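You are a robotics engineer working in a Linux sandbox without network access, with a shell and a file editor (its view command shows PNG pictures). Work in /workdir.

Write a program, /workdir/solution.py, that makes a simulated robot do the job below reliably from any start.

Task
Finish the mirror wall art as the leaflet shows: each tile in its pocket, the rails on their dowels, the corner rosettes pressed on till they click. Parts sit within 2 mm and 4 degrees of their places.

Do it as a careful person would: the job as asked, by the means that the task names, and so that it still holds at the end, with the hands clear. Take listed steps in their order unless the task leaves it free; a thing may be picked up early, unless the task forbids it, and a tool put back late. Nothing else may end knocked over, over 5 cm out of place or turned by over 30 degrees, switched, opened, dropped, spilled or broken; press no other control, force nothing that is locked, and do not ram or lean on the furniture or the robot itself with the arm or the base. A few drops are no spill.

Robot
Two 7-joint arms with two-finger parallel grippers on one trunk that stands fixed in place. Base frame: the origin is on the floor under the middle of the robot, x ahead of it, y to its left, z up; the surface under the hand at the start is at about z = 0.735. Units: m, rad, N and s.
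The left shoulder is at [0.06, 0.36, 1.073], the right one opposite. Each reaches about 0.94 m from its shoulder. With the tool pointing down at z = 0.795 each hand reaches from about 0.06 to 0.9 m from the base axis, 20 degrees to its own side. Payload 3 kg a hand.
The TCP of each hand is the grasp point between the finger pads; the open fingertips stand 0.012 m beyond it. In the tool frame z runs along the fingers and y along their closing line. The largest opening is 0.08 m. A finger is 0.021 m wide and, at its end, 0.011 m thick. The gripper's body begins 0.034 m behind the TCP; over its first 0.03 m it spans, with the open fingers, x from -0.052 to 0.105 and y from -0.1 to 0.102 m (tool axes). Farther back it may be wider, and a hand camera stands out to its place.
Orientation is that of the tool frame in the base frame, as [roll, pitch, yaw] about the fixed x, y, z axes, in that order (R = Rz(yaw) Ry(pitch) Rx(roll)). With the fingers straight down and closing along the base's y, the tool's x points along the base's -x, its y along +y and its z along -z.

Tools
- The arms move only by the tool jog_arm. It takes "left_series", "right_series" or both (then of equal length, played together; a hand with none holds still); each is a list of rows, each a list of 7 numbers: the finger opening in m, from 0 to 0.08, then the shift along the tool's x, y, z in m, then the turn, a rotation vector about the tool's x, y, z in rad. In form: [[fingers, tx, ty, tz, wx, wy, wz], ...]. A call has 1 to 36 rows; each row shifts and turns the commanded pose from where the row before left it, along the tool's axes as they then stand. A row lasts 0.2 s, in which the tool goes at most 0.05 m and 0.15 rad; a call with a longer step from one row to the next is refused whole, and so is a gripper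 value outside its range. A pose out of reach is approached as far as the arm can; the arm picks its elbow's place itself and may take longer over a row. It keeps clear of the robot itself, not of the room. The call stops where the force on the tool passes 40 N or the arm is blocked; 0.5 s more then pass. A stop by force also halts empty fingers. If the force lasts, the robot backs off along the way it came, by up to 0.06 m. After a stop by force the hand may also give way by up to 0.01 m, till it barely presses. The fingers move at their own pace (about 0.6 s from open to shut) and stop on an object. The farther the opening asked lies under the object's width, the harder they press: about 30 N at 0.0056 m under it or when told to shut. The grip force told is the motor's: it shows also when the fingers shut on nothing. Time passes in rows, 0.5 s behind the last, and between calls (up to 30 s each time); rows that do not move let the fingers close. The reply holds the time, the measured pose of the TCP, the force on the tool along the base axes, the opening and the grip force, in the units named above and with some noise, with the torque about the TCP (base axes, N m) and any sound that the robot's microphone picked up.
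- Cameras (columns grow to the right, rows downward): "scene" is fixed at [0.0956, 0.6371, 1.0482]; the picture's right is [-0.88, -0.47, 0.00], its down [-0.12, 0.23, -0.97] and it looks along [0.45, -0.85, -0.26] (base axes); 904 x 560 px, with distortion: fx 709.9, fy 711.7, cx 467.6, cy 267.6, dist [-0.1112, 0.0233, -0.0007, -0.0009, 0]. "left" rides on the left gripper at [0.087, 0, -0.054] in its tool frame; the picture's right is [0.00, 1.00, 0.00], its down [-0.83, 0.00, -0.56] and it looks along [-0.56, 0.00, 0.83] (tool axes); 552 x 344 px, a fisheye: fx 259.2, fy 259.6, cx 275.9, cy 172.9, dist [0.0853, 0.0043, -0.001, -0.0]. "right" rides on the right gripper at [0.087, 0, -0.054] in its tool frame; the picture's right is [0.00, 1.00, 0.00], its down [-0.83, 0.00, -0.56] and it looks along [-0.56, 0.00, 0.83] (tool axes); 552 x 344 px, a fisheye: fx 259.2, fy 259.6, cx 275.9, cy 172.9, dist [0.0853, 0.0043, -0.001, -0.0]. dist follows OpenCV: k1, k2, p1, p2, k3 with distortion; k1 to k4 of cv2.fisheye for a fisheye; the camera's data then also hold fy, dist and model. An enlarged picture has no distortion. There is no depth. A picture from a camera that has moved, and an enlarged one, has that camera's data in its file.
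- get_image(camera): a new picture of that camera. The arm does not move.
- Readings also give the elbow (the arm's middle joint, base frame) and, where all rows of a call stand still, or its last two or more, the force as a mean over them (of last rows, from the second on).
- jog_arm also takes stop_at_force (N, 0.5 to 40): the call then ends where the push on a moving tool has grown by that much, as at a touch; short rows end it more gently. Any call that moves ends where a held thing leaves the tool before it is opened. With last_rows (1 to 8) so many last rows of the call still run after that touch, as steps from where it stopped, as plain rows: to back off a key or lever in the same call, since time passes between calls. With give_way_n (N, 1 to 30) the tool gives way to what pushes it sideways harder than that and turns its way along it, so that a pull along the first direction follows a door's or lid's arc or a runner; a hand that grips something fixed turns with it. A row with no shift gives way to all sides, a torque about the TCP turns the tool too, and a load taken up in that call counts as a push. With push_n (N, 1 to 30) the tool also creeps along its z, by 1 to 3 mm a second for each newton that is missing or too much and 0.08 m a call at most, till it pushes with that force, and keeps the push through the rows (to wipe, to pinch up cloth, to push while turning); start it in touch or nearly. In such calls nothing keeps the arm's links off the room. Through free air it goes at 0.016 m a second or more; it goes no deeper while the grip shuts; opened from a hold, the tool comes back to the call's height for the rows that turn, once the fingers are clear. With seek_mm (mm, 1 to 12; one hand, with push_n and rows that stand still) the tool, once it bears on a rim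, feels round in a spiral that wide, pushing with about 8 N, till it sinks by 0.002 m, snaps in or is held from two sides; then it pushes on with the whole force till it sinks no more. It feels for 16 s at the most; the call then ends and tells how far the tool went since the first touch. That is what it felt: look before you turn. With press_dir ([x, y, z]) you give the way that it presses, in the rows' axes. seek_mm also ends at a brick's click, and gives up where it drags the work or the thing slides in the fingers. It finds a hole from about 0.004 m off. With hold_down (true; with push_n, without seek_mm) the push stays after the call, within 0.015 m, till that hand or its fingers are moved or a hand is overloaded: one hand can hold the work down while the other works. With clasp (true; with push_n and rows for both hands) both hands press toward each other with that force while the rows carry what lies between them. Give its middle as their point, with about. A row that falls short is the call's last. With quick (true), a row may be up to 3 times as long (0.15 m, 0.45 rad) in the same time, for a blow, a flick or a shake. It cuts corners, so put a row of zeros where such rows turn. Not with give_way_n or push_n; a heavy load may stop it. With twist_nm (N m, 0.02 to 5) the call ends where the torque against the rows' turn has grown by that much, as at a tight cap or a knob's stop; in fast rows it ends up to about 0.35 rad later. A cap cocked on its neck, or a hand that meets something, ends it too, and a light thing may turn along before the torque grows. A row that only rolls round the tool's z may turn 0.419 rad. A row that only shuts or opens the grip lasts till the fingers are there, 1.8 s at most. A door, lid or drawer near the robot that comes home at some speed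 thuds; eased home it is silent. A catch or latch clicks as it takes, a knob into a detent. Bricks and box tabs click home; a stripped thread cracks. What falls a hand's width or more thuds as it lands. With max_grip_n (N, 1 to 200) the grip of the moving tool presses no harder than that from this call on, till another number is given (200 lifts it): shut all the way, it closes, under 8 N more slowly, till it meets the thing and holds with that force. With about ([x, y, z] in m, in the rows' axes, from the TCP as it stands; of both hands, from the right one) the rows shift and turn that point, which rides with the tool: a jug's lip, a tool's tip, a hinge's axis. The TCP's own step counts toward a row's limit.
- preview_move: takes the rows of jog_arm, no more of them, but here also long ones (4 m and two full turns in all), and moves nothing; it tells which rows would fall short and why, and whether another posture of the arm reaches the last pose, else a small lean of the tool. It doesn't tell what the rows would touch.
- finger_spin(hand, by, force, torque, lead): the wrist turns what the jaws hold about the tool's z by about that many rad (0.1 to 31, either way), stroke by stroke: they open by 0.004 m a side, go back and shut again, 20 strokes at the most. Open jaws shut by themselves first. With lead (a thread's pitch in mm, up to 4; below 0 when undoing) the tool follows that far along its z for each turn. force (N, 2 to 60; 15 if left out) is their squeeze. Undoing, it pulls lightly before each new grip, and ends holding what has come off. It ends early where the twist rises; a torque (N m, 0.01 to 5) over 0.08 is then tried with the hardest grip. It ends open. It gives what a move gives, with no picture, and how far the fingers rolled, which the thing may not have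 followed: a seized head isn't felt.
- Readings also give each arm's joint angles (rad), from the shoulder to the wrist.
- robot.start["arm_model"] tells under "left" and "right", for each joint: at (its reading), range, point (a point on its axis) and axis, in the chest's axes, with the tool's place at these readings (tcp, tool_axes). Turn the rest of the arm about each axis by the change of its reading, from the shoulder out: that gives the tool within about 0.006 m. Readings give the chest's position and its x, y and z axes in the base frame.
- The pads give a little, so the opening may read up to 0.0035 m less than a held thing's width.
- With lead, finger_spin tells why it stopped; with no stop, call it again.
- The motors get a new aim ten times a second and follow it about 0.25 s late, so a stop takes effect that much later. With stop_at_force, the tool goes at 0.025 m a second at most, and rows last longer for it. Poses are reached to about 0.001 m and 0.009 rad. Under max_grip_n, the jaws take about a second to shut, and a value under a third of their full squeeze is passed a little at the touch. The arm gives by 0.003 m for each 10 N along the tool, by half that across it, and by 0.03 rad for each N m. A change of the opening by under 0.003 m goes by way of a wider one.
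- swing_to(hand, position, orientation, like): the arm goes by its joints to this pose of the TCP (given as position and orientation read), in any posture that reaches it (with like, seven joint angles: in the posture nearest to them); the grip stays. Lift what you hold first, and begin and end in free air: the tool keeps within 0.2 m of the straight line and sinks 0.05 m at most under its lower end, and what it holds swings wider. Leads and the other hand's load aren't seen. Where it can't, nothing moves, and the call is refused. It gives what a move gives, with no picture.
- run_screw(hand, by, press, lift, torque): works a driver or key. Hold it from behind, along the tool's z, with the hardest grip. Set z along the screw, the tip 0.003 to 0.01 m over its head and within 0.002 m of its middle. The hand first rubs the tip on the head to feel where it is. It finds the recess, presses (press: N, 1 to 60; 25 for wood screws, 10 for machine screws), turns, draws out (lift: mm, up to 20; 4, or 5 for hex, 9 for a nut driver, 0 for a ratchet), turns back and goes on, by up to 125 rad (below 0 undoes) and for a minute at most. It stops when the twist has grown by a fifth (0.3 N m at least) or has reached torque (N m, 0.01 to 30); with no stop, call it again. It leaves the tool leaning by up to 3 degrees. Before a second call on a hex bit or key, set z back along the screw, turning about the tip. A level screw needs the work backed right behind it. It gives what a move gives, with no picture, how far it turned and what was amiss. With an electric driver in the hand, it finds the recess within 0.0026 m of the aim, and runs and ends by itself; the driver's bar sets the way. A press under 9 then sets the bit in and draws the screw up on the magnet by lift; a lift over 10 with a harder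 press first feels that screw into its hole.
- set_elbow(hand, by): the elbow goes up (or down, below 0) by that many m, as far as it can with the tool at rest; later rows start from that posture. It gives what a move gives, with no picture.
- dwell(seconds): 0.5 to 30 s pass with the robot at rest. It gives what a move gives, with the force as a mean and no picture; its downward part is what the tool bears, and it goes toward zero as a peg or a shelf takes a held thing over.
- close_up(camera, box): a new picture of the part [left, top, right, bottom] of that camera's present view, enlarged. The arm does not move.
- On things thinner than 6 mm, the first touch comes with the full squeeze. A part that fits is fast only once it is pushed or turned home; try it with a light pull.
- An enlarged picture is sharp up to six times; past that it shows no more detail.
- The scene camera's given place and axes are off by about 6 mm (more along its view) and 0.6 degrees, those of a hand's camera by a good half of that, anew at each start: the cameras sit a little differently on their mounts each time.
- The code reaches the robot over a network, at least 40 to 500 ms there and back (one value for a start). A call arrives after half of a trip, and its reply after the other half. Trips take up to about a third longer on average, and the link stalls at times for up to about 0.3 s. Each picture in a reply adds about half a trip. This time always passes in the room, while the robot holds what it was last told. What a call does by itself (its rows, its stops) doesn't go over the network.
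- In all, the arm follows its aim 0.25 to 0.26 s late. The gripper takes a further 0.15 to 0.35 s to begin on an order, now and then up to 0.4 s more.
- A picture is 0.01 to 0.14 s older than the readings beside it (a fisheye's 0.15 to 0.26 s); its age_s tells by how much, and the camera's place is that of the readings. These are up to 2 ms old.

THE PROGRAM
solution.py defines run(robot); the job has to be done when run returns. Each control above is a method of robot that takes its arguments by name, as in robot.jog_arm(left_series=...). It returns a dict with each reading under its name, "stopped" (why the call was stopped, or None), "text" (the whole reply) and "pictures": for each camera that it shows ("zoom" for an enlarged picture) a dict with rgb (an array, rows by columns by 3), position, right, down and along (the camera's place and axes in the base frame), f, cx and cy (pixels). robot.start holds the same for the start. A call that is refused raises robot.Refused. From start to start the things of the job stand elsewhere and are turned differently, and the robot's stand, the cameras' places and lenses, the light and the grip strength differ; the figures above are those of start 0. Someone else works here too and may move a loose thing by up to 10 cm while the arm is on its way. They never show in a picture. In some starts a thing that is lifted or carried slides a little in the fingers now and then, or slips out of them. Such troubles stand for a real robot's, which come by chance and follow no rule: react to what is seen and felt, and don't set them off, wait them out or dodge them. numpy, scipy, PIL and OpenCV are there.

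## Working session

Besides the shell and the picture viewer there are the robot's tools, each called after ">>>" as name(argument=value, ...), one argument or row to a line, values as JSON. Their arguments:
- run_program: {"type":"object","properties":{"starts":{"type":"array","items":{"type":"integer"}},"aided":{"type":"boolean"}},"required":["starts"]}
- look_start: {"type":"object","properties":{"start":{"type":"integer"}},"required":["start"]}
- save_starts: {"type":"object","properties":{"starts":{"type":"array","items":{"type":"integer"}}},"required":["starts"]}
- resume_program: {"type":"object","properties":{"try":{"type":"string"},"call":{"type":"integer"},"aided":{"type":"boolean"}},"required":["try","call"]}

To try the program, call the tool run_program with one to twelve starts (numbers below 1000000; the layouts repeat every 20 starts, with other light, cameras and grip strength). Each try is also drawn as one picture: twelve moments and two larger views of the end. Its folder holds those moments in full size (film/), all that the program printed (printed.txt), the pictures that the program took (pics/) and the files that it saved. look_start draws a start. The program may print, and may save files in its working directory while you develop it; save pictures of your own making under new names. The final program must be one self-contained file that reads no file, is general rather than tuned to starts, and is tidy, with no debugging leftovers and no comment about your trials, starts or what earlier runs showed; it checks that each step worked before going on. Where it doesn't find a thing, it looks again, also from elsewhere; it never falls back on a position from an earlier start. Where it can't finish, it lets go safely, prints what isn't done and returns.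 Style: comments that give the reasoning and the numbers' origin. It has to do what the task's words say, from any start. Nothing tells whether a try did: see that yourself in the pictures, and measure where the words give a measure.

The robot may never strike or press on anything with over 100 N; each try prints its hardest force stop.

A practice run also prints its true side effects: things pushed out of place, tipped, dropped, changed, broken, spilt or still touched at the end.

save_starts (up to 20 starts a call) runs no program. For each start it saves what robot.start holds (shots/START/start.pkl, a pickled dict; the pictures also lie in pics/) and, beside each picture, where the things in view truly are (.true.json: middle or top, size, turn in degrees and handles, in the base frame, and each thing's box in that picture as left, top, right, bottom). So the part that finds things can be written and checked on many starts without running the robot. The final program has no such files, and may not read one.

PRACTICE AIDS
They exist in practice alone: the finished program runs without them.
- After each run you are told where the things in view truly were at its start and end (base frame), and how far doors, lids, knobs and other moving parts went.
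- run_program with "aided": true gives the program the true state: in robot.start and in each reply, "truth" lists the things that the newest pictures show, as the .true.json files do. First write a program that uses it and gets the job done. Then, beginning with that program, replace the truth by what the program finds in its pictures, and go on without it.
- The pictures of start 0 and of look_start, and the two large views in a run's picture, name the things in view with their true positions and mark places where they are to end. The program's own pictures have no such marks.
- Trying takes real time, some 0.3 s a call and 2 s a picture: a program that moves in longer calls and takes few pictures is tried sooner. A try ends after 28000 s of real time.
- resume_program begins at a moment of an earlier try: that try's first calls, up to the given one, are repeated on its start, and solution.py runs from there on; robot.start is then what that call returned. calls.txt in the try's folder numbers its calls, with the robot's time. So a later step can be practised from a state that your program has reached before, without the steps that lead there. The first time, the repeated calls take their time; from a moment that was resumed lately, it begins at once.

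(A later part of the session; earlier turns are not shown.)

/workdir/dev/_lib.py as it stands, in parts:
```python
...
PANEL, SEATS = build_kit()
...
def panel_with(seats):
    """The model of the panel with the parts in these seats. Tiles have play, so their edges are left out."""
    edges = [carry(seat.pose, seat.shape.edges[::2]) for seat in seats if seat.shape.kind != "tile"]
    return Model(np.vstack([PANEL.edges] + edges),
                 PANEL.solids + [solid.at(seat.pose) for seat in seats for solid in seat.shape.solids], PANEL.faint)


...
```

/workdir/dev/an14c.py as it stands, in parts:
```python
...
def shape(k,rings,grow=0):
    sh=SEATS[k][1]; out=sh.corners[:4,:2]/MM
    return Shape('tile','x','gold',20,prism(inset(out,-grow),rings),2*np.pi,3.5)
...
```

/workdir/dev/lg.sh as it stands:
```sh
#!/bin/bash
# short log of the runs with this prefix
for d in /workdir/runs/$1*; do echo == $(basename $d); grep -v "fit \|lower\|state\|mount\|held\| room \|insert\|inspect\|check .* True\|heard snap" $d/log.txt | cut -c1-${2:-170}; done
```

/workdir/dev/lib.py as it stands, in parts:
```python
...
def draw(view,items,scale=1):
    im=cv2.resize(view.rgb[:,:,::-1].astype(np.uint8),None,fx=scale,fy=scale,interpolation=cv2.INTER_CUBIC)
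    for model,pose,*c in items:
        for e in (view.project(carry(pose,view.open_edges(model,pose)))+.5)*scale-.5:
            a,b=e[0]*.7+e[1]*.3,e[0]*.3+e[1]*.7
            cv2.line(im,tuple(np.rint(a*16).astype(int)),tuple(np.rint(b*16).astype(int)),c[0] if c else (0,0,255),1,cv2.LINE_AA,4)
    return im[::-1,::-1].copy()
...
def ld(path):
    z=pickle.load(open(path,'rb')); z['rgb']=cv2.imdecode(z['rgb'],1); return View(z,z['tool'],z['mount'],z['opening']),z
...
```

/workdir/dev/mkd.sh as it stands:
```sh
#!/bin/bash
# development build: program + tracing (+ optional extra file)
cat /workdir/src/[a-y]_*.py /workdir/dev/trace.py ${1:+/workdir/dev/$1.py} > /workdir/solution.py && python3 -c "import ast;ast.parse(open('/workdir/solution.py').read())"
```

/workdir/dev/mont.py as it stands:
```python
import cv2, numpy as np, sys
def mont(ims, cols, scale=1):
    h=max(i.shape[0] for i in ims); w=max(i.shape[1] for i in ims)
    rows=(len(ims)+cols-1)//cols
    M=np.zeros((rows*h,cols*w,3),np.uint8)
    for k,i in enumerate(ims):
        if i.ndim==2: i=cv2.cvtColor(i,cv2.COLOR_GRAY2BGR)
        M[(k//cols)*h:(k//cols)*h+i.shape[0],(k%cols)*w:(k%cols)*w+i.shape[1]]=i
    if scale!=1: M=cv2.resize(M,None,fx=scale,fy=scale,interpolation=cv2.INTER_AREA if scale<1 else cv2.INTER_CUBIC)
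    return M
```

```bash
cd /workdir/dev; cut -c1-150 kin2.txt | grep -v "lean 0.00 open 6\|lean 0.25 open\|raise elbow" | awk '/^L/{c=0} {c++; if(c<=9) print}' | head -150
```

```text
L0 filled 18 worst 0.022 swings 2 cpu 21 slowest 3
  DRAG right short rail [ 0.444 -0.598] wall 42 hook lean 0.85 shift [-29.  96.]
L1 filled 18 worst -0.009 swings 13 cpu 23 slowest 2
  DRAG right black tile 55 x 24 [0.61  0.095] wall 784 press lean 0.20 shift [-38. -92.]
  !! right leeway -0.009 hand 0.020 to [ 0.48 -0.25  1.01] q [ 1.2 -0.5 -0.9  2.5 -0.4  1.  -0.8] load None
  short rail [ 0.39 -0.58] lean 0.50 open 12 -> seat12
  DRAG right short rail [ 0.466 -0.655] wall 34 hook lean 0.95 shift [-32.  95.]
L2 filled 18 worst 0.025 swings 3 cpu 26 slowest 2
  DRAG right silver tile 57 x 20 [0.745 0.125] wall 765 press lean 0.70 shift [-100.    0.]
  DRAG right short rail [ 0.546 -0.556] wall 84 hook lean 0.30 shift [  1. 100.]
  DRAG right short rail [ 0.54  -0.613] wall 27 press lean 0.70 shift [79. 62.]
  DRAG right short rail [ 0.557 -0.599] wall 41 hook lean 0.85 shift [-14.  99.]
L3 filled 18 worst 0.015 swings 3 cpu 20 slowest 1
  DRAG right silver tile 57 x 20 [0.831 0.016] wall 656 press lean 0.70 shift [-92. -38.]
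  DRAG right gold tile 58 x 24 [ 0.732 -0.096] wall 544 press lean 0.20 shift [-53. -53.]
  DRAG right short rail [ 0.474 -0.539] wall 101 hook lean 0.30 shift [  3. 100.]
  DRAG right short rail [ 0.486 -0.597] wall 42 hook lean 0.70 shift [11. 99.]
L4 filled 18 worst -0.192 swings 27 cpu 37 slowest 3
  !! right leeway -0.015 hand 0.020 to [ 0.48 -0.25  1.01] q [-0.8 -0.5  1.   2.5  0.5  1.  -1.9] load None
  !! right leeway -0.192 hand 0.020 to [ 0.39 -0.2   0.9 ] q [ 2.8  0.3 -2.2  2.8 -0.1  0.6 -1.2] load None
  DRAG right gold tile 47 x 20 [0.608 0.153] wall 794 press lean 0.45 shift [-71. -71.]
  !! right leeway -0.007 hand 0.020 to [ 0.48 -0.25  1.01] q [-0.5 -0.4  0.7  2.5  0.3  0.9  0.9] load None
  long rail [ 0.42 -0.51] lean 0.50 open 12 -> seat11
  DRAG right short rail [ 0.428 -0.564] wall 77 hook lean 0.30 shift [ -9. 100.]
  DRAG right short rail [ 0.312 -0.623] wall 18 press lean 0.95 shift [83. 55.]
  DRAG right short rail [ 0.33  -0.611] wall 30 hook lean 0.95 shift [ -6. 100.]
L5 filled 18 worst 0.027 swings 1 cpu 20 slowest 2
  FERRY right gold tile 58 x 24 [0.72 0.1 ] lean 0.50 open 12 -> [0.68 0.13]
  DRAG right short rail [ 0.505 -0.562] wall 78 hook lean 0.30 shift [ -8. 100.]
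L6 filled 18 worst -0.026 swings 22 cpu 33 slowest 4
  !! right leeway -0.002 hand 0.020 to [0.47 0.14 0.86] q [-1.6 -1.   2.2  1.5  0.7  1.4 -0.4] load None
  DRAG right silver tile 53 x 30 [ 0.555 -0.   ] wall 590 press lean 0.20 shift [-53. -53.]
  !! right leeway -0.026 hand 0.020 to [ 0.38 -0.18  0.9 ] q [-0.6 -0.5  1.3  2.7  0.3  0.7 -1.4] load None
  DRAG right short rail [ 0.392 -0.482] wall 108 hook lean 0.30 shift [ -3. 100.]
  DRAG right short rail [ 0.377 -0.535] wall 55 hook lean 0.50 shift [-16.  99.]
  !! right leeway -0.009 hand 0.020 to [ 0.48 -0.25  1.01] q [-1.9  0.5  2.2  2.5 -0.5  1.   1. ] load None
  rosette [0.59 0.1 ] lean 0.50 open 12 -> seat15
L7 filled 18 worst 0.003 swings 10 cpu 21 slowest 2
  DRAG right gold tile 58 x 24 [0.7   0.119] wall 759 press lean 0.20 shift [-71. -71.]
  DRAG right short rail [ 0.441 -0.585] wall 55 hook lean 0.50 shift [ -8. 100.]
L8 filled 6 worst 0.065 swings 0 cpu 17 slowest 1
  TROUBLE no part for step 3 is within reach
L9 filled 18 worst -0.021 swings 8 cpu 22 slowest 1
  !! right leeway -0.017 hand 0.018 to [ 0.48 -0.25  1.01] q [-1.6  0.7  2.   2.5 -0.8  1.1 -0. ] load None
  DRAG right black tile 55 x 24 [0.558 0.221] wall 861 press lean 0.20 shift [-38. -92.]
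  !! right leeway -0.021 hand 0.020 to [ 0.48 -0.25  1.01] q [ 1.4 -0.6 -1.1  2.5 -0.6  1.  -0.7] load None
  DRAG right short rail [ 0.445 -0.549] wall 91 hook lean 0.30 shift [-17.  98.]
  DRAG right short rail [ 0.432 -0.613] wall 27 hook lean 0.95 shift [  6. 100.]
L10 filled 18 worst 0.016 swings 1 cpu 18 slowest 1
  DRAG right silver tile 45 x 24 [0.782 0.093] wall 784 press lean 0.70 shift [-71. -71.]
  short rail [ 0.59 -0.58] lean 0.50 open 12 -> seat12
  DRAG right short rail [ 0.517 -0.633] wall 57 hook lean 0.50 shift [  4. 100.]
L11 filled 18 worst -0.077 swings 13 cpu 33 slowest 7
  !! right leeway -0.017 hand 0.020 to [ 0.48 -0.25  1.01] q [-1.8  0.5  2.1  2.5 -0.5  1.  -1.1] load None
  !! right leeway -0.035 hand 0.020 to [ 0.48 -0.25  1.01] q [-1.8  0.5  2.1  2.5 -0.5  1.  -1.1] load None
  FERRY right short rail [ 0.31 -0.48] lean 0.00 open 12 -> [ 0.35 -0.47]
  !! right leeway -0.077 hand 0.008 to [ 0.48 -0.25  1.01] q [-2.4  0.3  2.7  2.5 -0.2  0.9 -1. ] load None
  DRAG right short rail [ 0.314 -0.561] wall 29 hook lean 0.95 shift [  5. 100.]
  rosette [ 0.29 -0.  ] lean 0.50 open 12 -> seat15
L12 filled 13 worst -0.030 swings 19 cpu 220 slowest 22
  DRAG right gold tile 60 x 30 [0.262 0.064] wall 654 press lean 0.20 shift [ 69. -29.]
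  !! right leeway -0.002 hand 0.020 to [ 0.48 -0.25  1.01] q [-0.6 -0.4  0.8  2.5  0.4  0.9 -1.7] load None
  !! right leeway -0.030 hand 0.020 to [ 0.48 -0.25  1.01] q [-1.8  0.6  2.1  2.5 -0.6  1.  -0.7] load None
  !! right leeway -0.004 hand 0.011 to [ 0.35 -0.32  0.77] q [ 1.1  0.3 -0.8  2.8  0.7  0.5 -0.4] load short rail
  DRAG right long rail [ 0.37 -0.39] wall 201 press lean 0.30 shift [97. 25.]
  DRAG right long rail [ 0.382 -0.425] wall 165 press lean 0.70 shift [-87.  50.]
  DRAG right long rail [ 0.363 -0.414] wall 176 press lean 0.70 shift [-87.  50.]
  DRAG right long rail [ 0.344 -0.403] wall 187 press lean 0.30 shift [87. 50.]
L13 filled 18 worst -0.060 swings 18 cpu 25 slowest 2
  !! right leeway -0.028 hand 0.020 to [ 0.48 -0.25  1.01] q [-2.   0.5  2.2  2.5 -0.4  1.  -0.9] load None
  !! right leeway -0.017 hand 0.020 to [ 0.33 -0.51  0.76] q [-2.9 -0.4  2.9  2.9  1.  -0.2  0.6] load None
  !! right leeway -0.017 hand 0.020 to [ 0.33 -0.41  0.76] q [-2.4 -0.4  2.7  3.   0.9 -0.2  1. ] load None
  DRAG right short rail [ 0.331 -0.489] wall 102 hook lean 0.30 shift [ -5. 100.]
  DRAG right short rail [ 0.38  -0.554] wall 36 hook lean 0.95 shift [-30.  95.]
  !! right leeway -0.060 hand 0.020 to [ 0.25 -0.31  0.81] q [-1.  -0.2  1.3  3.   0.5  0.8 -0.2] load None
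  rosette [ 0.5  -0.01] lean 0.50 open 12 -> seat15
L14 filled 3 worst 0.015 swings 2 cpu 8 slowest 4
  DRAG right black tile 61 x 30 [0.674 0.097] wall 687 press lean 0.45 shift [-69. -29.]
  TROUBLE no part for step 2 is within reach
L15 filled 18 worst -0.055 swings 10 cpu 20 slowest 2
  DRAG right black tile 40 x 20 [ 0.604 -0.289] wall 350 press lean 0.20 shift [-38.  92.]
  !! right leeway -0.055 hand 0.020 to [ 0.48 -0.25  1.01] q [-1.9  0.5  2.2  2.5 -0.5  1.  -1.2] load None
  long rail [ 0.43 -0.47] lean 0.50 open 12 -> seat11
  DRAG right short rail [ 0.41  -0.589] wall 51 hook lean 0.50 shift [  1. 100.]
L16 filled 18 worst -0.014 swings 7 cpu 21 slowest 2
  DRAG right black tile 55 x 24 [0.37  0.108] wall 799 press lean 0.20 shift [ 38. -92.]
  FERRY right short rail [ 0.43 -0.6 ] lean 0.50 open 12 -> [ 0.44 -0.5 ]
  !! right leeway -0.014 hand 0.020 to [ 0.48 -0.25  1.01] q [ 1.2 -0.5 -0.9  2.5 -0.4  1.   0.1] load None
L17 filled 18 worst -0.017 swings 13 cpu 20 slowest 1
  DRAG right black tile 61 x 30 [0.678 0.139] wall 779 press lean 0.20 shift [-71. -71.]
  !! right leeway -0.008 hand 0.020 to [ 0.48 -0.25  1.01] q [-1.9  0.5  2.2  2.5 -0.5  1.  -1.2] load None
  DRAG right silver tile 45 x 24 [0.556 0.205] wall 845 press lean 0.20 shift [-38. -92.]
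  DRAG right long rail [ 0.447 -0.431] wall 209 press lean 0.30 shift [-65.  37.]
  DRAG right short rail [ 0.361 -0.578] wall 61 hook lean 0.30 shift [24. 97.]
  !! right leeway -0.017 hand 0.020 to [ 0.31 -0.34  0.81] q [-1.  -0.2  1.2  3.   0.4  0.5 -0.3] load None
L18 filled 18 worst -0.017 swings 25 cpu 22 slowest 2
  !! right leeway -0.011 hand 0.020 to [ 0.48 -0.25  1.01] q [ 2.4  0.5 -2.2  2.5  0.5  1.  -1.8] load None
  !! right leeway -0.001 hand 0.020 to [ 0.48 -0.25  1.01] q [-0.7 -0.5  1.   2.5  0.5  1.  -1.6] load None
  !! right leeway -0.017 hand 0.020 to [ 0.48 -0.25  1.01] q [-0.7 -0.5  0.9  2.5  0.5  1.   0.8] load None
  DRAG right silver tile 45 x 24 [0.626 0.147] wall 786 press lean 0.20 shift [-38. -92.]
  long rail [ 0.38 -0.47] lean 0.50 open 12 -> seat11
  DRAG right short rail [ 0.323 -0.54 ] wall 100 hook lean 0.30 shift [26. 97.]
  DRAG right short rail [ 0.376 -0.622] wall 18 press lean 0.95 shift [-84.  55.]
  DRAG right short rail [ 0.357 -0.61 ] wall 30 hook lean 0.95 shift [  5. 100.]
L19 filled 18 worst 0.015 swings 4 cpu 16 slowest 1
  DRAG right silver tile 57 x 20 [0.629 0.205] wall 844 press lean 0.20 shift [-71. -71.]
  DRAG right short rail [ 0.521 -0.591] wall 49 hook lean 0.50 shift [23. 97.]
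```

```bash
cd /workdir; cp -r src src_ctx6; dev/mkd.sh
```

```text
(no output)
```

>>> run_program(
  starts=[0,2],
  aided=true,
)

```text
start 0: the program ran to its end; ended at 945 s after 467 calls; force stops 0; side effects: none; picture: runs/030_start0/film.png
truly, at the start (base frame, m): painted art panel middle [0.496, -0.216, 0.745], turned 87.0 degrees; gold mirror tile middle [0.769, 0.035, 0.742], turned 25.0 degrees; black mirror tile middle [0.544, 0.107, 0.742], turned 154.0 degrees; silver mirror tile middle [0.538, 0.032, 0.742], turned -12.0 degrees; silver mirror tile middle [0.641, 0.139, 0.742], turned 71.0 degrees; gold mirror tile middle [0.364, 0.021, 0.742], turned -7.0 degrees; silver mirror tile middle [0.429, 0.11, 0.742], turned 172.0 degrees; black mirror tile middle [0.606, -0.013, 0.742], turned -86.0 degrees; black mirror tile middle [0.345, -0.056, 0.742], turned 98.0 degrees; silver mirror tile middle [0.461, 0.212, 0.742], turned 128.0 degrees; gold mirror tile middle [0.445, 0.019, 0.742], turned 39.0 degrees; long frame rail middle [0.479, -0.412, 0.746], turned -178.0 degrees; long frame rail middle [0.506, -0.463, 0.746], turned 0.0 degrees; short frame rail middle [0.489, -0.528, 0.746], turned 5.0 degrees; short frame rail middle [0.444, -0.598, 0.746], turned -163.0 degrees; corner rosette middle [0.68, -0.032, 0.754], turned -91.0 degrees
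truly, at the end (base frame, m): painted art panel middle [0.495, -0.216, 0.745], turned 87.0 degrees; gold mirror tile middle [0.464, -0.294, 0.758], turned 99.0 degrees; black mirror tile middle [0.459, -0.258, 0.758], turned 98.0 degrees; silver mirror tile middle [0.451, -0.212, 0.758], turned 99.0 degrees; silver mirror tile middle [0.508, -0.292, 0.758], turned 99.0 degrees; gold mirror tile middle [0.5, -0.243, 0.758], turned 99.0 degrees; silver mirror tile middle [0.491, -0.19, 0.758], turned 99.0 degrees; black mirror tile middle [0.485, -0.147, 0.758], turned 99.0 degrees; black mirror tile middle [0.541, -0.225, 0.758], turned 99.0 degrees; silver mirror tile middle [0.533, -0.178, 0.758], turned 98.0 degrees; gold mirror tile middle [0.526, -0.142, 0.758], turned 99.0 degrees; long frame rail middle [0.399, -0.21, 0.755], turned -93.0 degrees; long frame rail middle [0.591, -0.221, 0.755], turned 87.0 degrees; short frame rail middle [0.488, -0.352, 0.755], turned -3.0 degrees; short frame rail middle [0.502, -0.08, 0.755], turned 177.0 degrees; corner rosette middle [0.598, -0.086, 0.763], turned -95.0 degrees
Looking again: the silver tile 50 x 30 has been moved.
Looking again: the rosette has slipped out of the hand.
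The wall art is finished.

start 2: the program ran to its end; ended at 1030 s after 478 calls; force stops 0; side effects: none; picture: runs/030_start2/film.png
truly, at the start (base frame, m): painted art panel middle [0.52, -0.246, 0.745], turned -91.0 degrees; gold mirror tile middle [0.56, 0.038, 0.742], turned 77.0 degrees; black mirror tile middle [0.526, 0.158, 0.742], turned -17.0 degrees; silver mirror tile middle [0.743, 0.126, 0.742], turned 119.0 degrees; silver mirror tile middle [0.409, 0.055, 0.742], turned 97.0 degrees; gold mirror tile middle [0.415, 0.238, 0.742], turned -152.0 degrees; silver mirror tile middle [0.473, 0.059, 0.742], turned -129.0 degrees; black mirror tile middle [0.709, -0.053, 0.742], turned 150.0 degrees; black mirror tile middle [0.39, 0.152, 0.742], turned 126.0 degrees; silver mirror tile middle [0.732, 0.06, 0.742], turned -153.0 degrees; gold mirror tile middle [0.45, -0.041, 0.742], turned -28.0 degrees; long frame rail middle [0.532, -0.424, 0.746], turned 0.0 degrees; long frame rail middle [0.567, -0.473, 0.746], turned -5.0 degrees; short frame rail middle [0.546, -0.556, 0.746], turned 0.0 degrees; short frame rail middle [0.539, -0.612, 0.746], turned 8.0 degrees; corner rosette middle [0.639, 0.024, 0.754], turned 89.0 degrees
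truly, at the end (base frame, m): painted art panel middle [0.52, -0.246, 0.745], turned -91.0 degrees; gold mirror tile middle [0.548, -0.167, 0.758], turned -79.0 degrees; black mirror tile middle [0.555, -0.204, 0.758], turned -79.0 degrees; silver mirror tile middle [0.564, -0.249, 0.758], turned -78.0 degrees; silver mirror tile middle [0.506, -0.172, 0.758], turned -79.0 degrees; gold mirror tile middle [0.516, -0.219, 0.758], turned -79.0 degrees; silver mirror tile middle [0.526, -0.273, 0.758], turned -79.0 degrees; black mirror tile middle [0.535, -0.316, 0.758], turned -79.0 degrees; black mirror tile middle [0.475, -0.239, 0.758], turned -79.0 degrees; silver mirror tile middle [0.484, -0.285, 0.758], turned -78.0 degrees; gold mirror tile middle [0.491, -0.323, 0.758], turned -79.0 degrees; long frame rail middle [0.425, -0.248, 0.763], turned 90.0 degrees; long frame rail middle [0.566, -0.474, 0.746], turned -3.0 degrees; short frame rail middle [0.546, -0.556, 0.746], turned 0.0 degrees; short frame rail middle [0.539, -0.612, 0.746], turned 8.0 degrees; corner rosette middle [0.622, 0.018, 0.754], turned 88.0 degrees
Looking again: the rosette has been moved.
Looking again: the long rail is not in its seat.
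Looking again: something lies on the seat of the long rail.
Looking again: something lies on the seat of the long rail.
Looking again: something lies on the seat of the long rail.
Looking again: something lies on the seat of the long rail.
Looking again: something lies on the seat of the long rail.
Not done: long rail, long rail, short rail, short rail, rosette, rosette, rosette, rosette
```

```bash
cd /workdir; dev/lg.sh 030_start0 | cut -c1-150 | tail -42; grep -n "long rail" runs/030_start2/log.txt | head -5; awk '/take right <long rail/{f=1} f{print; c++} c>40{exit}' runs/030_start2/log.txt | cut -c1-170
```

```text
166s c76 survey
197s c88    swing [-1.8, 0.5, 2.1, 2.5, -0.5, 1.0, 1.0] -> [0.2, -0.3, 0.0, 2.5, 0.0, 0.9, -0.1] off 0.048
228s c95 take right <black tile 61 x 30 0.68 [0.606, -0.015]> [0.0, 0.0, 18.2, -0.0] 0.042
255s c107   push True [-0.5, -0.4, -0.4, 0.3, 0.1, 0.0]
267s c114 take right <silver tile 50 x 30 0.83 [0.389, 0.082]> [0.0, 0.0, 18.2, 180.0] 0.042
294s c127   push True [0.2, 0.1, 0.2, 0.2, 0.0, 0.1]
306s c134 take right <gold tile 47 x 20 0.82 [0.769, 0.035]> [0.0, 0.0, 20.4, -0.0] 0.032
349s c149   push True [0.1, 0.4, -0.5, 0.1, 0.1, -0.2]
365s c158 take right <silver tile 57 x 20 0.74 [0.537, 0.033]> [0.0, 0.0, 18.2, 180.0] 0.032
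389s c168   push True [0.2, 0.2, 0.7, -0.1, 0.1, -0.1]
399s c175 take right <black tile 40 x 20 0.71 [0.543, 0.108]> [0.0, 0.0, 18.2, 180.0] 0.032
422s c188   push False [-0.5, -0.6, 2.7, -0.2, -0.1, -0.3]
429s c192   push True [-0.1, 0.8, -0.4, 0.2, 0.1, -0.3]
443s c201 take right <gold tile 58 x 24 0.81 [0.447, 0.02]> [0.0, 0.0, 18.2, 180.0] 0.036
466s c213   push True [-0.3, 0.3, 0.4, -0.2, -0.1, 0.1]
472s c218 take right <black tile 55 x 24 0.66 [0.344, -0.054]> [0.0, 0.0, 18.2, 180.0] 0.036
496s c231   push True [-1.4, -0.2, -0.3, 0.1, 0.2, -0.1]
506s c238 take right <silver tile 45 x 24 0.73 [0.463, 0.209]> [0.0, 0.0, 18.2, 180.0] 0.036
532s c252   push True [0.1, -0.5, -0.3, -0.2, 0.0, 0.0]
544s c259 take right <long rail 0.99 [0.478, -0.412]> [0.0, 0.0, 25.0, -0.0] 0.03
572s c273   push True [-0.4, 0.2, 0.3, 0.0, 0.1, 0.0]
584s c280 take right <long rail 0.93 [0.506, -0.463]> [0.0, 0.0, 25.0, -0.0] 0.03
613s c296   push True [0.0, -0.7, 0.2, 0.2, 0.3, 0.0]
626s c303 take right <short rail 0.83 [0.489, -0.528]> [0.0, 0.0, 25.0, -0.0] 0.03
651s c317   push True [-0.2, 0.4, 3.6, -0.0, -0.0, 0.4]
667s c323 bring_near <short rail 0.84 [0.444, -0.598]>
674s c325    swing [-0.1, -0.3, 0.3, 2.5, 0.1, 0.9, 0.6] -> [-0.5, -0.4, 0.8, 2.5, 0.3, 0.9, 0.9] off 0.05
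674s c326 drag right <short rail 0.84 [0.444, -0.598]> [447.2, -609.8, 766.0, 106.4] 0.03 [-0.028, 0.096, 0.0]
700s c338 take right <short rail 0.84 [0.416, -0.498]> [0.0, 0.0, 25.0, -0.0] 0.03
727s c353   push False [-0.4, -0.7, 6.6, 0.1, -0.2, 0.3]
735s c358   push True [0.4, -0.1, 0.6, -0.3, 0.4, 0.1]
749s c365 take right <rosette 0.79 [0.666, -0.277]> [0.0, 0.0, 36.0, 180.0] 0.048
762s c371 TROUBLE the rosette has slipped out of the hand
762s c371 survey
798s c388 take right <rosette 0.78 [0.666, -0.276]> [0.0, 0.0, 36.0, 180.0] 0.048
830s c406   push True [-0.0, -0.5, -1.0, -0.1, 0.1, 0.0]
841s c413 take right <rosette 0.76 [0.668, -0.19]> [0.0, 0.0, 36.0, 180.0] 0.048
865s c425   push True [0.4, 0.3, -1.5, 0.1, -0.2, -0.1]
875s c432 take right <rosette 0.77 [0.67, -0.382]> [0.0, 0.0, 36.0, 180.0] 0.048
899s c443   push True [-0.2, 0.1, -1.1, 0.0, -0.1, 0.2]
910s c450 take right <rosette 0.76 [0.679, -0.032]> [0.0, 0.0, 36.0, 180.0] 0.048
934s c462   push True [0.3, 0.1, -1.4, 0.1, -0.1, -0.2]
9:45s c23  room 0.36 -0.638 4 [520.4, -246.0, 735.0, -90.6] <black tile 55 x 24 0.81 [0.389, 0.153]> <black tile 40 x 20 0.84 [0.527, 0.156]> <long rail 0.91 [0.568, -0.474]> <silver tile 50 x 30 0.61 [0.478, 0.061]> <silver tile 53 x 30 0.62 [0.411, 0.056]> <gold tile 60 x 30 0.65 [0.414, 0.238]> <gold tile 47 x 20 0.75 [0.56, 0.036]> <gold tile 58 x 24 0.81 [0.452, -0.042]> <rosette 0.75 [0.61, -0.058]> <short rail 0.88 [0.548, -0.557]> <long rail 0.85 [0.533, -0.423]> <silver tile 53 x 30 0.51 [0.572, 0.307]> <rosette 0.80 [0.64, 0.024]> <short rail 0.79 [0.542, -0.614]> <black tile 61 x 30 0.90 [0.707, -0.052]> <rosette 0.76 [0.723, -0.199]> <rosette 0.81 [0.722, -0.35]> <silver tile 57 x 20 0.85 [0.744, 0.126]> <silver tile 45 x 24 0.82 [0.736, 0.062]> <silver tile 57 x 20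 0.47 [0.462, 0.389]> <silver tile 57 x 20 0.45 [0.604, 0.388]> <silver tile 57 x 20 0.53 [0.604, 0.441]> <silver tile 50 x 30 0.52 [0.462, 0.439]> 24
129:407s c189  room 0.36 -0.638 3 [520.6, -245.5, 735.0, -90.6] <black tile 55 x 24 0.80 [0.39, 0.153]> <long rail 0.89 [0.568, -0.474]> <gold tile 58 x 24 0.70 [0.452, -0.045]> <rosette 0.78 [0.61, -0.058]> <short rail 0.88 [0.548, -0.557]> <silver tile 57 x 20 0.77 [0.658, 0.088]> <long rail 0.85 [0.533, -0.423]> <rosette 0.78 [0.623, 0.018]> <silver tile 57 x 20 0.42 [0.459, 0.387]> <rosette 0.81 [0.722, -0.35]> <rosette 0.76 [0.723, -0.198]> <silver tile 57 x 20 0.45 [0.601, 0.388]> <silver tile 45 x 24 0.84 [0.736, 0.062]> <black tile 55 x 24 0.45 [0.458, 0.44]> <short rail 0.81 [0.542, -0.614]> <silver tile 57 x 20 0.42 [0.61, 0.441]> 19
191:582s c268  inspect v75 <long rail 0.98 [0.532, -0.424]> True [532.3, -424.4, 735.0, -179.1] [[0.85, 'short rail']]
192:582s c269 take right <long rail 0.98 [0.532, -0.424]> [0.0, 0.0, 27.2, -0.0] 0.03
193:587s c271     fit v76 long rail 0.901 [-0.0, 0.3, 0.0, 0.0, 0.0, 0.0]
582s c269 take right <long rail 0.98 [0.532, -0.424]> [0.0, 0.0, 27.2, -0.0] 0.03
587s c271     fit v76 long rail 0.901 [-0.0, 0.3, 0.0, 0.0, 0.0, 0.0]
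591s c273     lower 22.0 6 -> False 21.7 [0.7, 0.3, -0.2]
593s c274   held [-6.9, -0.0, 27.2] lean 0.25 0.017 41.9
593s c274 insert seat11 [424.4, -245.0, 744.0, -90.5]
598s c276     fit v77 long rail 0.566 [-0.0, 0.6, 0.0, -0.0, -0.0, -0.1]
598s c276     fit v77 long rail 0.551 [0.0, 0.4, -4.6, -0.0, -2.5, -0.1]
598s c276     fit v77 panel 0.763 [3.1, 0.4, 0.0, 0.0, 0.0, 0.2]
602s c278     lower 11.8 4 -> True 3.6 [-0.6, -0.4, 0.2]
604s c279     lower 8.2 7 -> True 0.0 [0.4, -0.2, -0.3]
604s c280     fit v78 long rail 0.564 [0.0, -0.2, 0.0, -0.0, -0.0, 0.4]
604s c280   push True [-0.5, 0.5, 7.7, 0.1, 0.3, -0.1]
613s c284     fit v79 panel 0.776 [-3.6, -0.4, -0.0, -0.0, 0.0, -0.2]
613s c284     fit v79 long rail 0.797 [0.1, 3.0, 0.0, -0.0, -0.0, 0.8]
617s c286     fit v80 panel 0.855 [-0.6, -0.0, 0.0, 0.0, 0.0, 0.1]
617s c286     fit v80 long rail 0.745 [-2.3, 4.2, 0.0, -0.0, -0.0, 0.7]
621s c288     fit v81 panel 0.826 [0.4, 0.2, -0.0, 0.0, -0.0, -0.1]
621s c288     fit v81 long rail 0.725 [2.7, 4.1, 0.0, -0.0, -0.0, 0.7]
621s c288   check ['seat7'] False
621s c288 TROUBLE the long rail is not in its seat
621s c288 survey
650s c302     fit v88 panel 0.831 [-0.4, -0.3, 0.0, 0.0, 0.0, -0.5]
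650s c302     fit v88 panel 0.775 [0.4, 0.4, 0.0, -0.0, 0.0, -0.5]
650s c302     fit v88 panel 0.831 [0.6, -0.2, 0.0, 0.0, 0.0, 0.0]
650s c302  room 0.36 -0.638 4 [520.4, -245.9, 735.0, -90.5] <long rail 0.98 [0.568, -0.474]> <short rail 0.89 [0.548, -0.556]> <rosette 0.76 [0.623, 0.018]> <rosette 0.77
650s c302 state 10
659s c304  inspect v89 <long rail 0.99 [0.567, -0.473]> True [567.0, -473.1, 735.0, 175.5] [[0.85, 'short rail']]
659s c305 take right <long rail 0.99 [0.567, -0.473]> [0.0, 0.0, 25.0, -0.0] 0.03
664s c307     fit v90 long rail 0.894 [0.0, 0.2, 0.0, -0.0, -0.0, -0.1]
668s c309     lower 22.0 6 -> False 22.1 [-0.2, -0.5, 1.1]
670s c310   held [0.3, 0.0, 25.6] lean 0.004 0.017 42.7
670s c310 insert seat11 [424.4, -245.0, 744.0, -90.5]
675s c312     fit v91 long rail 0.802 [-0.0, 0.3, 0.0, 0.0, -0.0, 0.3]
675s c312     fit v91 panel 0.821 [1.4, 0.4, -0.0, 0.0, -0.0, -0.0]
677s c313 TROUBLE something lies on the seat of the long rail
677s c313 set_down right [567.0, -473.3, 735.0, 175.4]
684s c315     lower 26.0 4 -> True 19.9 [0.7, 0.1, -0.1]
691s c319 survey
705s c327    RAISE ELBOW [0.8, 1.0, -0.1, 0.4, 0.2, 1.8, 0.7] -> [0.8, 1.0, -0.1, 0.5, 0.1, 1.8, 0.7]
709s c328    follow leeway -0.633 [0.6, -0.3, -0.4, 2.5, -0.1, 0.9, 0.8] miss 1.534
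711s c329    swing [0.6, -0.3, -0.4, 2.5, -0.1, 0.9, 0.8] -> [0.3, -0.3, -0.0, 2.5, -0.0, 0.9, 1.0] off 0.036
```

View /workdir/runs/030_start0/film.png

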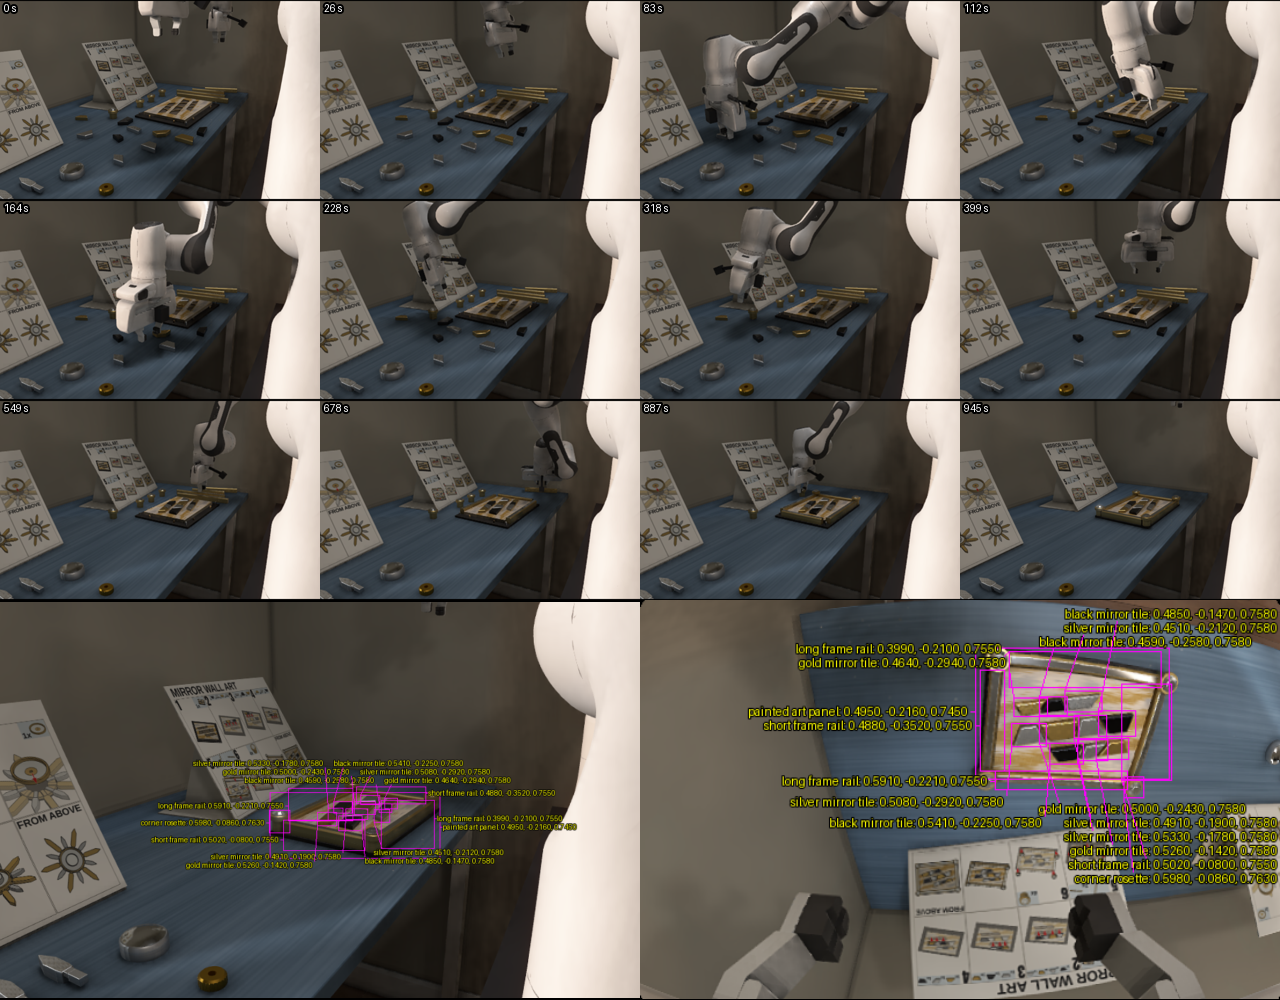

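```bash
cd /workdir/dev; cat lib.py; sed -n '/^def fit_pose/,/^def calibrate/p' ../src/c_vision.py
```

```text
import glob,os,sys,pickle
_src=''.join(open(f).read() for f in sorted(glob.glob('/workdir/src/[a-y]_*.py')))
open('/workdir/dev/_lib.py','w').write(_src)
from _lib import *
import sv
from mont import mont
def mk(z,mount=None):
    cam=frame(z['position'],turn(turn_of(np.c_[z['right'],z['down'],z['along']])))
    return View(z,cam@inverse(MOUNT),MOUNT.copy() if mount is None else mount,0.08)
def draw(view,items,scale=1):
    im=cv2.resize(view.rgb[:,:,::-1].astype(np.uint8),None,fx=scale,fy=scale,interpolation=cv2.INTER_CUBIC)
    for model,pose,*c in items:
        for e in (view.project(carry(pose,view.open_edges(model,pose)))+.5)*scale-.5:
            a,b=e[0]*.7+e[1]*.3,e[0]*.3+e[1]*.7
            cv2.line(im,tuple(np.rint(a*16).astype(int)),tuple(np.rint(b*16).astype(int)),c[0] if c else (0,0,255),1,cv2.LINE_AA,4)
    return im[::-1,::-1].copy()
STARTS=[0,1,3,8,22,24,25,26,27,29,31,32,33,34,35,36]
def ld(path):
    z=pickle.load(open(path,'rb')); z['rgb']=cv2.imdecode(z['rgb'],1); return View(z,z['tool'],z['mount'],z['opening']),z
def six(T): return np.r_[T[:3,3]*1e3,np.degrees(turn_of(T))].round(2)
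def fit_pose(view, model, pose, spread, span=(), covers=None):
    """Corrects a thing's pose till its edges lie on those in the picture.

    spread tells how far off the pose may be, as shifts and turns along the thing's own axes.
    A grid search as wide as span comes first, because the two lines of a bevel would trap a plain
    descent. Returns the pose and the match: the share of the edges that the picture confirms.
    """
    edges = view.open_edges(model, pose, view.fingers() if covers is None else covers)
    if len(edges) < 8:
        return pose, 0.0
    start, numbers = inverse(view.camera) @ pose, np.zeros(6)

    def measure(edges, reach):
        """The picture's edges near each piece: their weight, their offset, and how the piece moves."""
        ends, *moved = [view.pixels(carry(start @ nudge(numbers + step), edges))
                        for step in 1e-5 * np.eye(7, 6, -1)]
        slope, across = view.slopes(ends, reach)
        left, middle, right = slope[:, :-2], slope[:, 1:-1], slope[:, 2:]
        bend = np.minimum(left - 2 * middle + right, -1e-6)
        where = (np.arange(1, 4 * reach) - 2 * reach + np.clip((left - right) / (2 * bend), -0.5, 0.5)) / 2
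        # A weak ripple beside a strong edge is only that edge's fringe.
        fringe = np.sqrt(middle / (ndimage.maximum_filter1d(middle, 9, axis=1) + 1e-6))
        peaks = np.where((middle >= left) & (middle > right), strength(middle, model.faint) * fringe, 0)
        return peaks, where, np.einsum("kec,ec->ek", (np.array(moved) - ends).mean(2) / 1e-5, across)

    def nearest(peaks, where, expected, width):
        votes = peaks * np.exp(-0.5 * ((where - expected[:, None]) / width) ** 2)
        best = np.arange(len(votes)), votes.argmax(1)
        return where[best], votes[best]

    searched, few = np.flatnonzero(span), edges[::1 + len(edges) // 200]
    span = np.array(span, float)[searched]
    while len(searched):
        pixels = np.abs(measure(few, 1)[2][:, searched]) * span
        reach, typical = int(min(pixels.sum(1).max(), 150)) + 4, np.percentile(pixels, 80, axis=0) + 1e-6
        step = 1.2
        while np.prod(2 * np.ceil(typical / step) + 1) > 20000:
            step *= 1.2
        counts = np.ceil(typical / step).astype(int)
        grid = np.stack(np.meshgrid(*[np.linspace(-1, 1, 2 * n + 1) for n in counts]), -1).reshape(-1, len(span)) * span
        peaks, _, gain = measure(few, reach)
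        wide = ndimage.gaussian_filter1d(ndimage.maximum_filter1d(peaks, 2 * int(step) + 1, axis=1), step, axis=1)
        columns = np.rint(2 * gain[:, searched] @ grid.T).astype(int) + 2 * reach - 1
        scores = np.take_along_axis(wide, columns.clip(0, wide.shape[1] - 1), 1).mean(0)
        # Along edges whose ends are out of sight all places score alike; there the nearest wins.
        numbers[searched] += grid[(scores - 0.02 * np.linalg.norm(grid / span, axis=1)).argmax()]
        if step < 1.8:
            break
        span *= 2.0 / counts.clip(4)
    stiffness = np.maximum(spread, 1e-6) ** -2.0
    for widths in ((2.5, 2.0, 1.5), (1.2, 1.0, 1.0, 1.0)):
        peaks, where, gain = measure(edges, 8)
        change = np.zeros(6)
        for width in widths:
            offset, weight = nearest(peaks, where, gain @ change, width)
            change = np.linalg.solve(gain.T @ (gain * weight[:, None]) + np.diag(stiffness),
                                     gain.T @ (offset * weight) - numbers * stiffness)
        numbers += change
    return pose @ nudge(numbers), float(nearest(peaks, where, gain @ change, 1.2)[1].mean())


def sliding(shift, yaw, lift=0.0, tilt=0.0):
    """The six numbers of spread or span for a thing that stands upright."""
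    return np.array([shift, shift, lift, tilt, tilt, yaw])


def calibrate(sightings, panel):
```

```bash
cd /workdir/dev; sed -n '1,/^def fit_pose/p' ../src/c_vision.py
```

```text
# ---------------------------------------------------------------- pictures

# A hand camera's place and axes (right, down, along) in the tool's frame, as the robot gives them.
MOUNT = frame((0.0868, 0, -0.054), np.array([[0, 1, 0], [-0.8269, 0, -0.5624], [-0.5624, 0, 0.8269]]).T)
MOUNT[:3, :3] = turn(turn_of(MOUNT))


@functools.lru_cache
def finger_solids(opening, margin=0.0):
    """The two fingers in the tool's frame: 21 mm wide, 11 mm thick at the tip, thicker toward the hand."""
    levels = [(12 * MM + margin, 11 * MM), (-25 * MM, 21 * MM), (-34 * MM, 24 * MM)]
    return [Solid([(x * (10.5 * MM + margin), side * y, z) for x in (-1, 1) for z, thick in levels
                   for y in (opening / 2 - margin, opening / 2 + thick + margin)]) for side in (-1, 1)]


class View:
    """An enlarged picture (it has no distortion) with the pose of the tool that took it."""

    def __init__(self, picture, tool, mount, opening):
        self.rgb = np.asarray(picture["rgb"], np.float32)
        # The root evens out the contrast between the black tiles and the glare of the mirrors.
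        self.tone = cv2.GaussianBlur(16 * np.sqrt(self.rgb + 4), (0, 0), 0.7)
        self.logs = np.log(cv2.GaussianBlur(self.rgb, (0, 0), 1.0) + 6)
        self.f = picture["f"]
        self.centre = np.array([picture["cx"], picture["cy"]]) - 0.5
        self.tool, self.mount, self.opening = tool, mount, opening

    @property
    def camera(self):
        return self.tool @ self.mount

    def pixels(self, seen):
        """Pixels of points that are given in the camera's frame."""
        return self.centre + self.f * seen[..., :2] / np.maximum(seen[..., 2:], 0.01)

    def project(self, points):
        return self.pixels(carry(inverse(self.camera), points))

    def inside(self, pixels, border=0):
        return ((pixels >= border) & (pixels <= np.array(self.rgb.shape[1::-1]) - 1 - border)).all(-1)

    def on_level(self, pixels, z):
        """Where the rays through these pixels meet the height z."""
        rays = (np.asarray(pixels, float) - self.centre) / self.f
        rays = np.concatenate([rays, np.ones_like(rays[..., :1])], -1) @ self.camera[:3, :3].T
        return self.camera[:3, 3] + rays * (z - self.camera[2, 3]) / np.minimum(rays[..., 2:], -1e-3)

    def fingers(self):
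        return [solid.at(self.tool) for solid in finger_solids(self.opening, 1.5 * MM)]

    def open_edges(self, model, pose, covers=()):
        """The model's edges that are in the picture and neither behind itself nor behind the covers."""
        middles = carry(pose, model.edges.mean(1))
        ends = self.project(carry(pose, model.edges))
        seen = self.inside(ends, 4).all(1) & (np.linalg.norm(ends[:, 1] - ends[:, 0], axis=1) > 1.5)
        for solid in [solid.at(pose) for solid in model.solids] + list(covers):
            seen &= ~solid.hides(self.camera[:3, 3], middles)
        return model.edges[seen]

    def slopes(self, ends, reach):
        """How steeply the colour changes across short lines, every half pixel up to reach to either side."""
        along = ends[:, 1] - ends[:, 0]
        across = along[:, ::-1] * [-1, 1] / np.linalg.norm(along, axis=1)[:, None]
        offsets = np.arange(-2 * reach - 1, 2 * reach + 2) / 2
        spots = ends[:, None, 0] + along[:, None] * np.linspace(0.1, 0.9, 7)[:, None]
        spots = (spots[:, :, None] + across[:, None, None] * offsets[:, None]).astype(np.float32)
        tones = cv2.remap(self.tone, spots.reshape(-1, len(offsets), 2), None, cv2.INTER_LINEAR,
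                          borderMode=cv2.BORDER_REPLICATE).reshape(len(ends), 7, -1, 3).mean(1)
        return np.linalg.norm(tones[:, 2:] - tones[:, :-2], axis=2), across


def strength(slope, faint):
    """Between 0 and 1, so that one glaring edge counts no more than one that is just clear."""
    return slope ** 2 / (slope ** 2 + faint ** 2)


def fit_pose(view, model, pose, spread, span=(), covers=None):
```

```bash
cd /workdir/dev; cat > an31.py <<'E'
from lib import *
d='/workdir/runs/030_start2/'
ims=[]
for n in (77,78,79):
    v,z=ld(d+f'v{n}.pkl'); sh=SEATS[11].shape
    P=z['panel']; it=[(panel_with([SEATS[i] for i in z['filled']]),P)]
    if z['held'] is not None: it.append((sh,v.tool@z['held'],(0,255,0)))
    im=draw(v,it); ims.append(cv2.resize(im,(552,int(552*im.shape[0]/im.shape[1]))))
h=max(i.shape[0] for i in ims)
cv2.imwrite('o.png',np.hstack([np.pad(i,((0,h-i.shape[0]),(0,0),(0,0))) for i in ims]))
E
python3 an31.py; grep -h "fit v.* panel" ../runs/030_start0/log.txt | awk '{print $6,$7,$8,$12}' | tr '\n' '|' | cut -c1-2200
```

```text
0.731 [0.1, -2.9, 0.1]|0.916 [0.0, 2.8, 0.1]|0.927 [0.1, 1.0, 0.0]|0.831 [-0.6, 1.4, -0.0]|0.903 [0.1, -1.4, -0.1]|0.906 [-1.9, 0.4, -0.0]|0.684 [-0.2, -0.5, 0.1]|0.825 [0.0, -0.3, 0.0]|0.778 [0.0, 0.5, 0.2]|0.856 [0.0, -0.2, -0.2]|0.682 [-0.0, -1.0, -0.6]|0.899 [0.0, 0.9, -0.6]|0.899 [-0.0, 0.5, 0.0]|0.726 [0.3, 0.2, 0.0]|0.829 [0.2, 0.4, -0.0]|0.603 [-1.6, -0.9, 0.3]|0.856 [1.1, 0.3, -0.3]|0.76 [0.4, -0.5, 0.1]|0.708 [-0.3, -0.0, -0.1]|0.723 [-1.4, 0.4, 0.3]|0.817 [0.9, -0.1, -0.3]|0.821 [-0.0, -0.1, -0.1]|0.781 [0.1, -0.1, 0.1]|0.656 [-0.2, -0.3, -0.1]|0.848 [0.4, 0.2, 0.1]|0.787 [0.3, 1.1, -0.0]|0.837 [-0.1, -0.5, -0.0]|0.753 [2.3, -0.5, -0.0]|0.79 [-1.9, 0.1, -0.0]|0.729 [-0.4, 0.3, -0.0]|0.776 [0.2, 0.1, 0.0]|0.773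 [-1.0, 0.3, 0.1]|0.757 [0.3, -0.6, -0.0]|0.742 [0.6, -0.6, -0.0]|0.784 [0.6, 0.6, -0.0]|0.708 [-0.7, -0.5, 0.0]|0.691 [-0.0, -0.3, -0.1]|0.563 [-0.6, 3.2, -0.5]|0.566 [1.0, -1.4, 0.6]|0.738 [-0.4, -0.1, -0.0]|0.675 [-0.0, -1.2, -0.6]|0.729 [0.1, 1.2, -0.5]|0.728 [0.1, -0.4, 0.1]|0.579 [-0.5, -0.7, -0.2]|0.68 [-0.6, -0.1, -0.1]|0.74 [1.3, 0.2, 0.2]|0.689 [0.1, 0.1, -0.1]|0.603 [-1.1, 2.1, 0.0]|0.684 [0.2, -0.2, 0.0]|0.709 [1.6, 0.5, -0.0]|0.707 [-0.0, -0.6, 0.2]|
```

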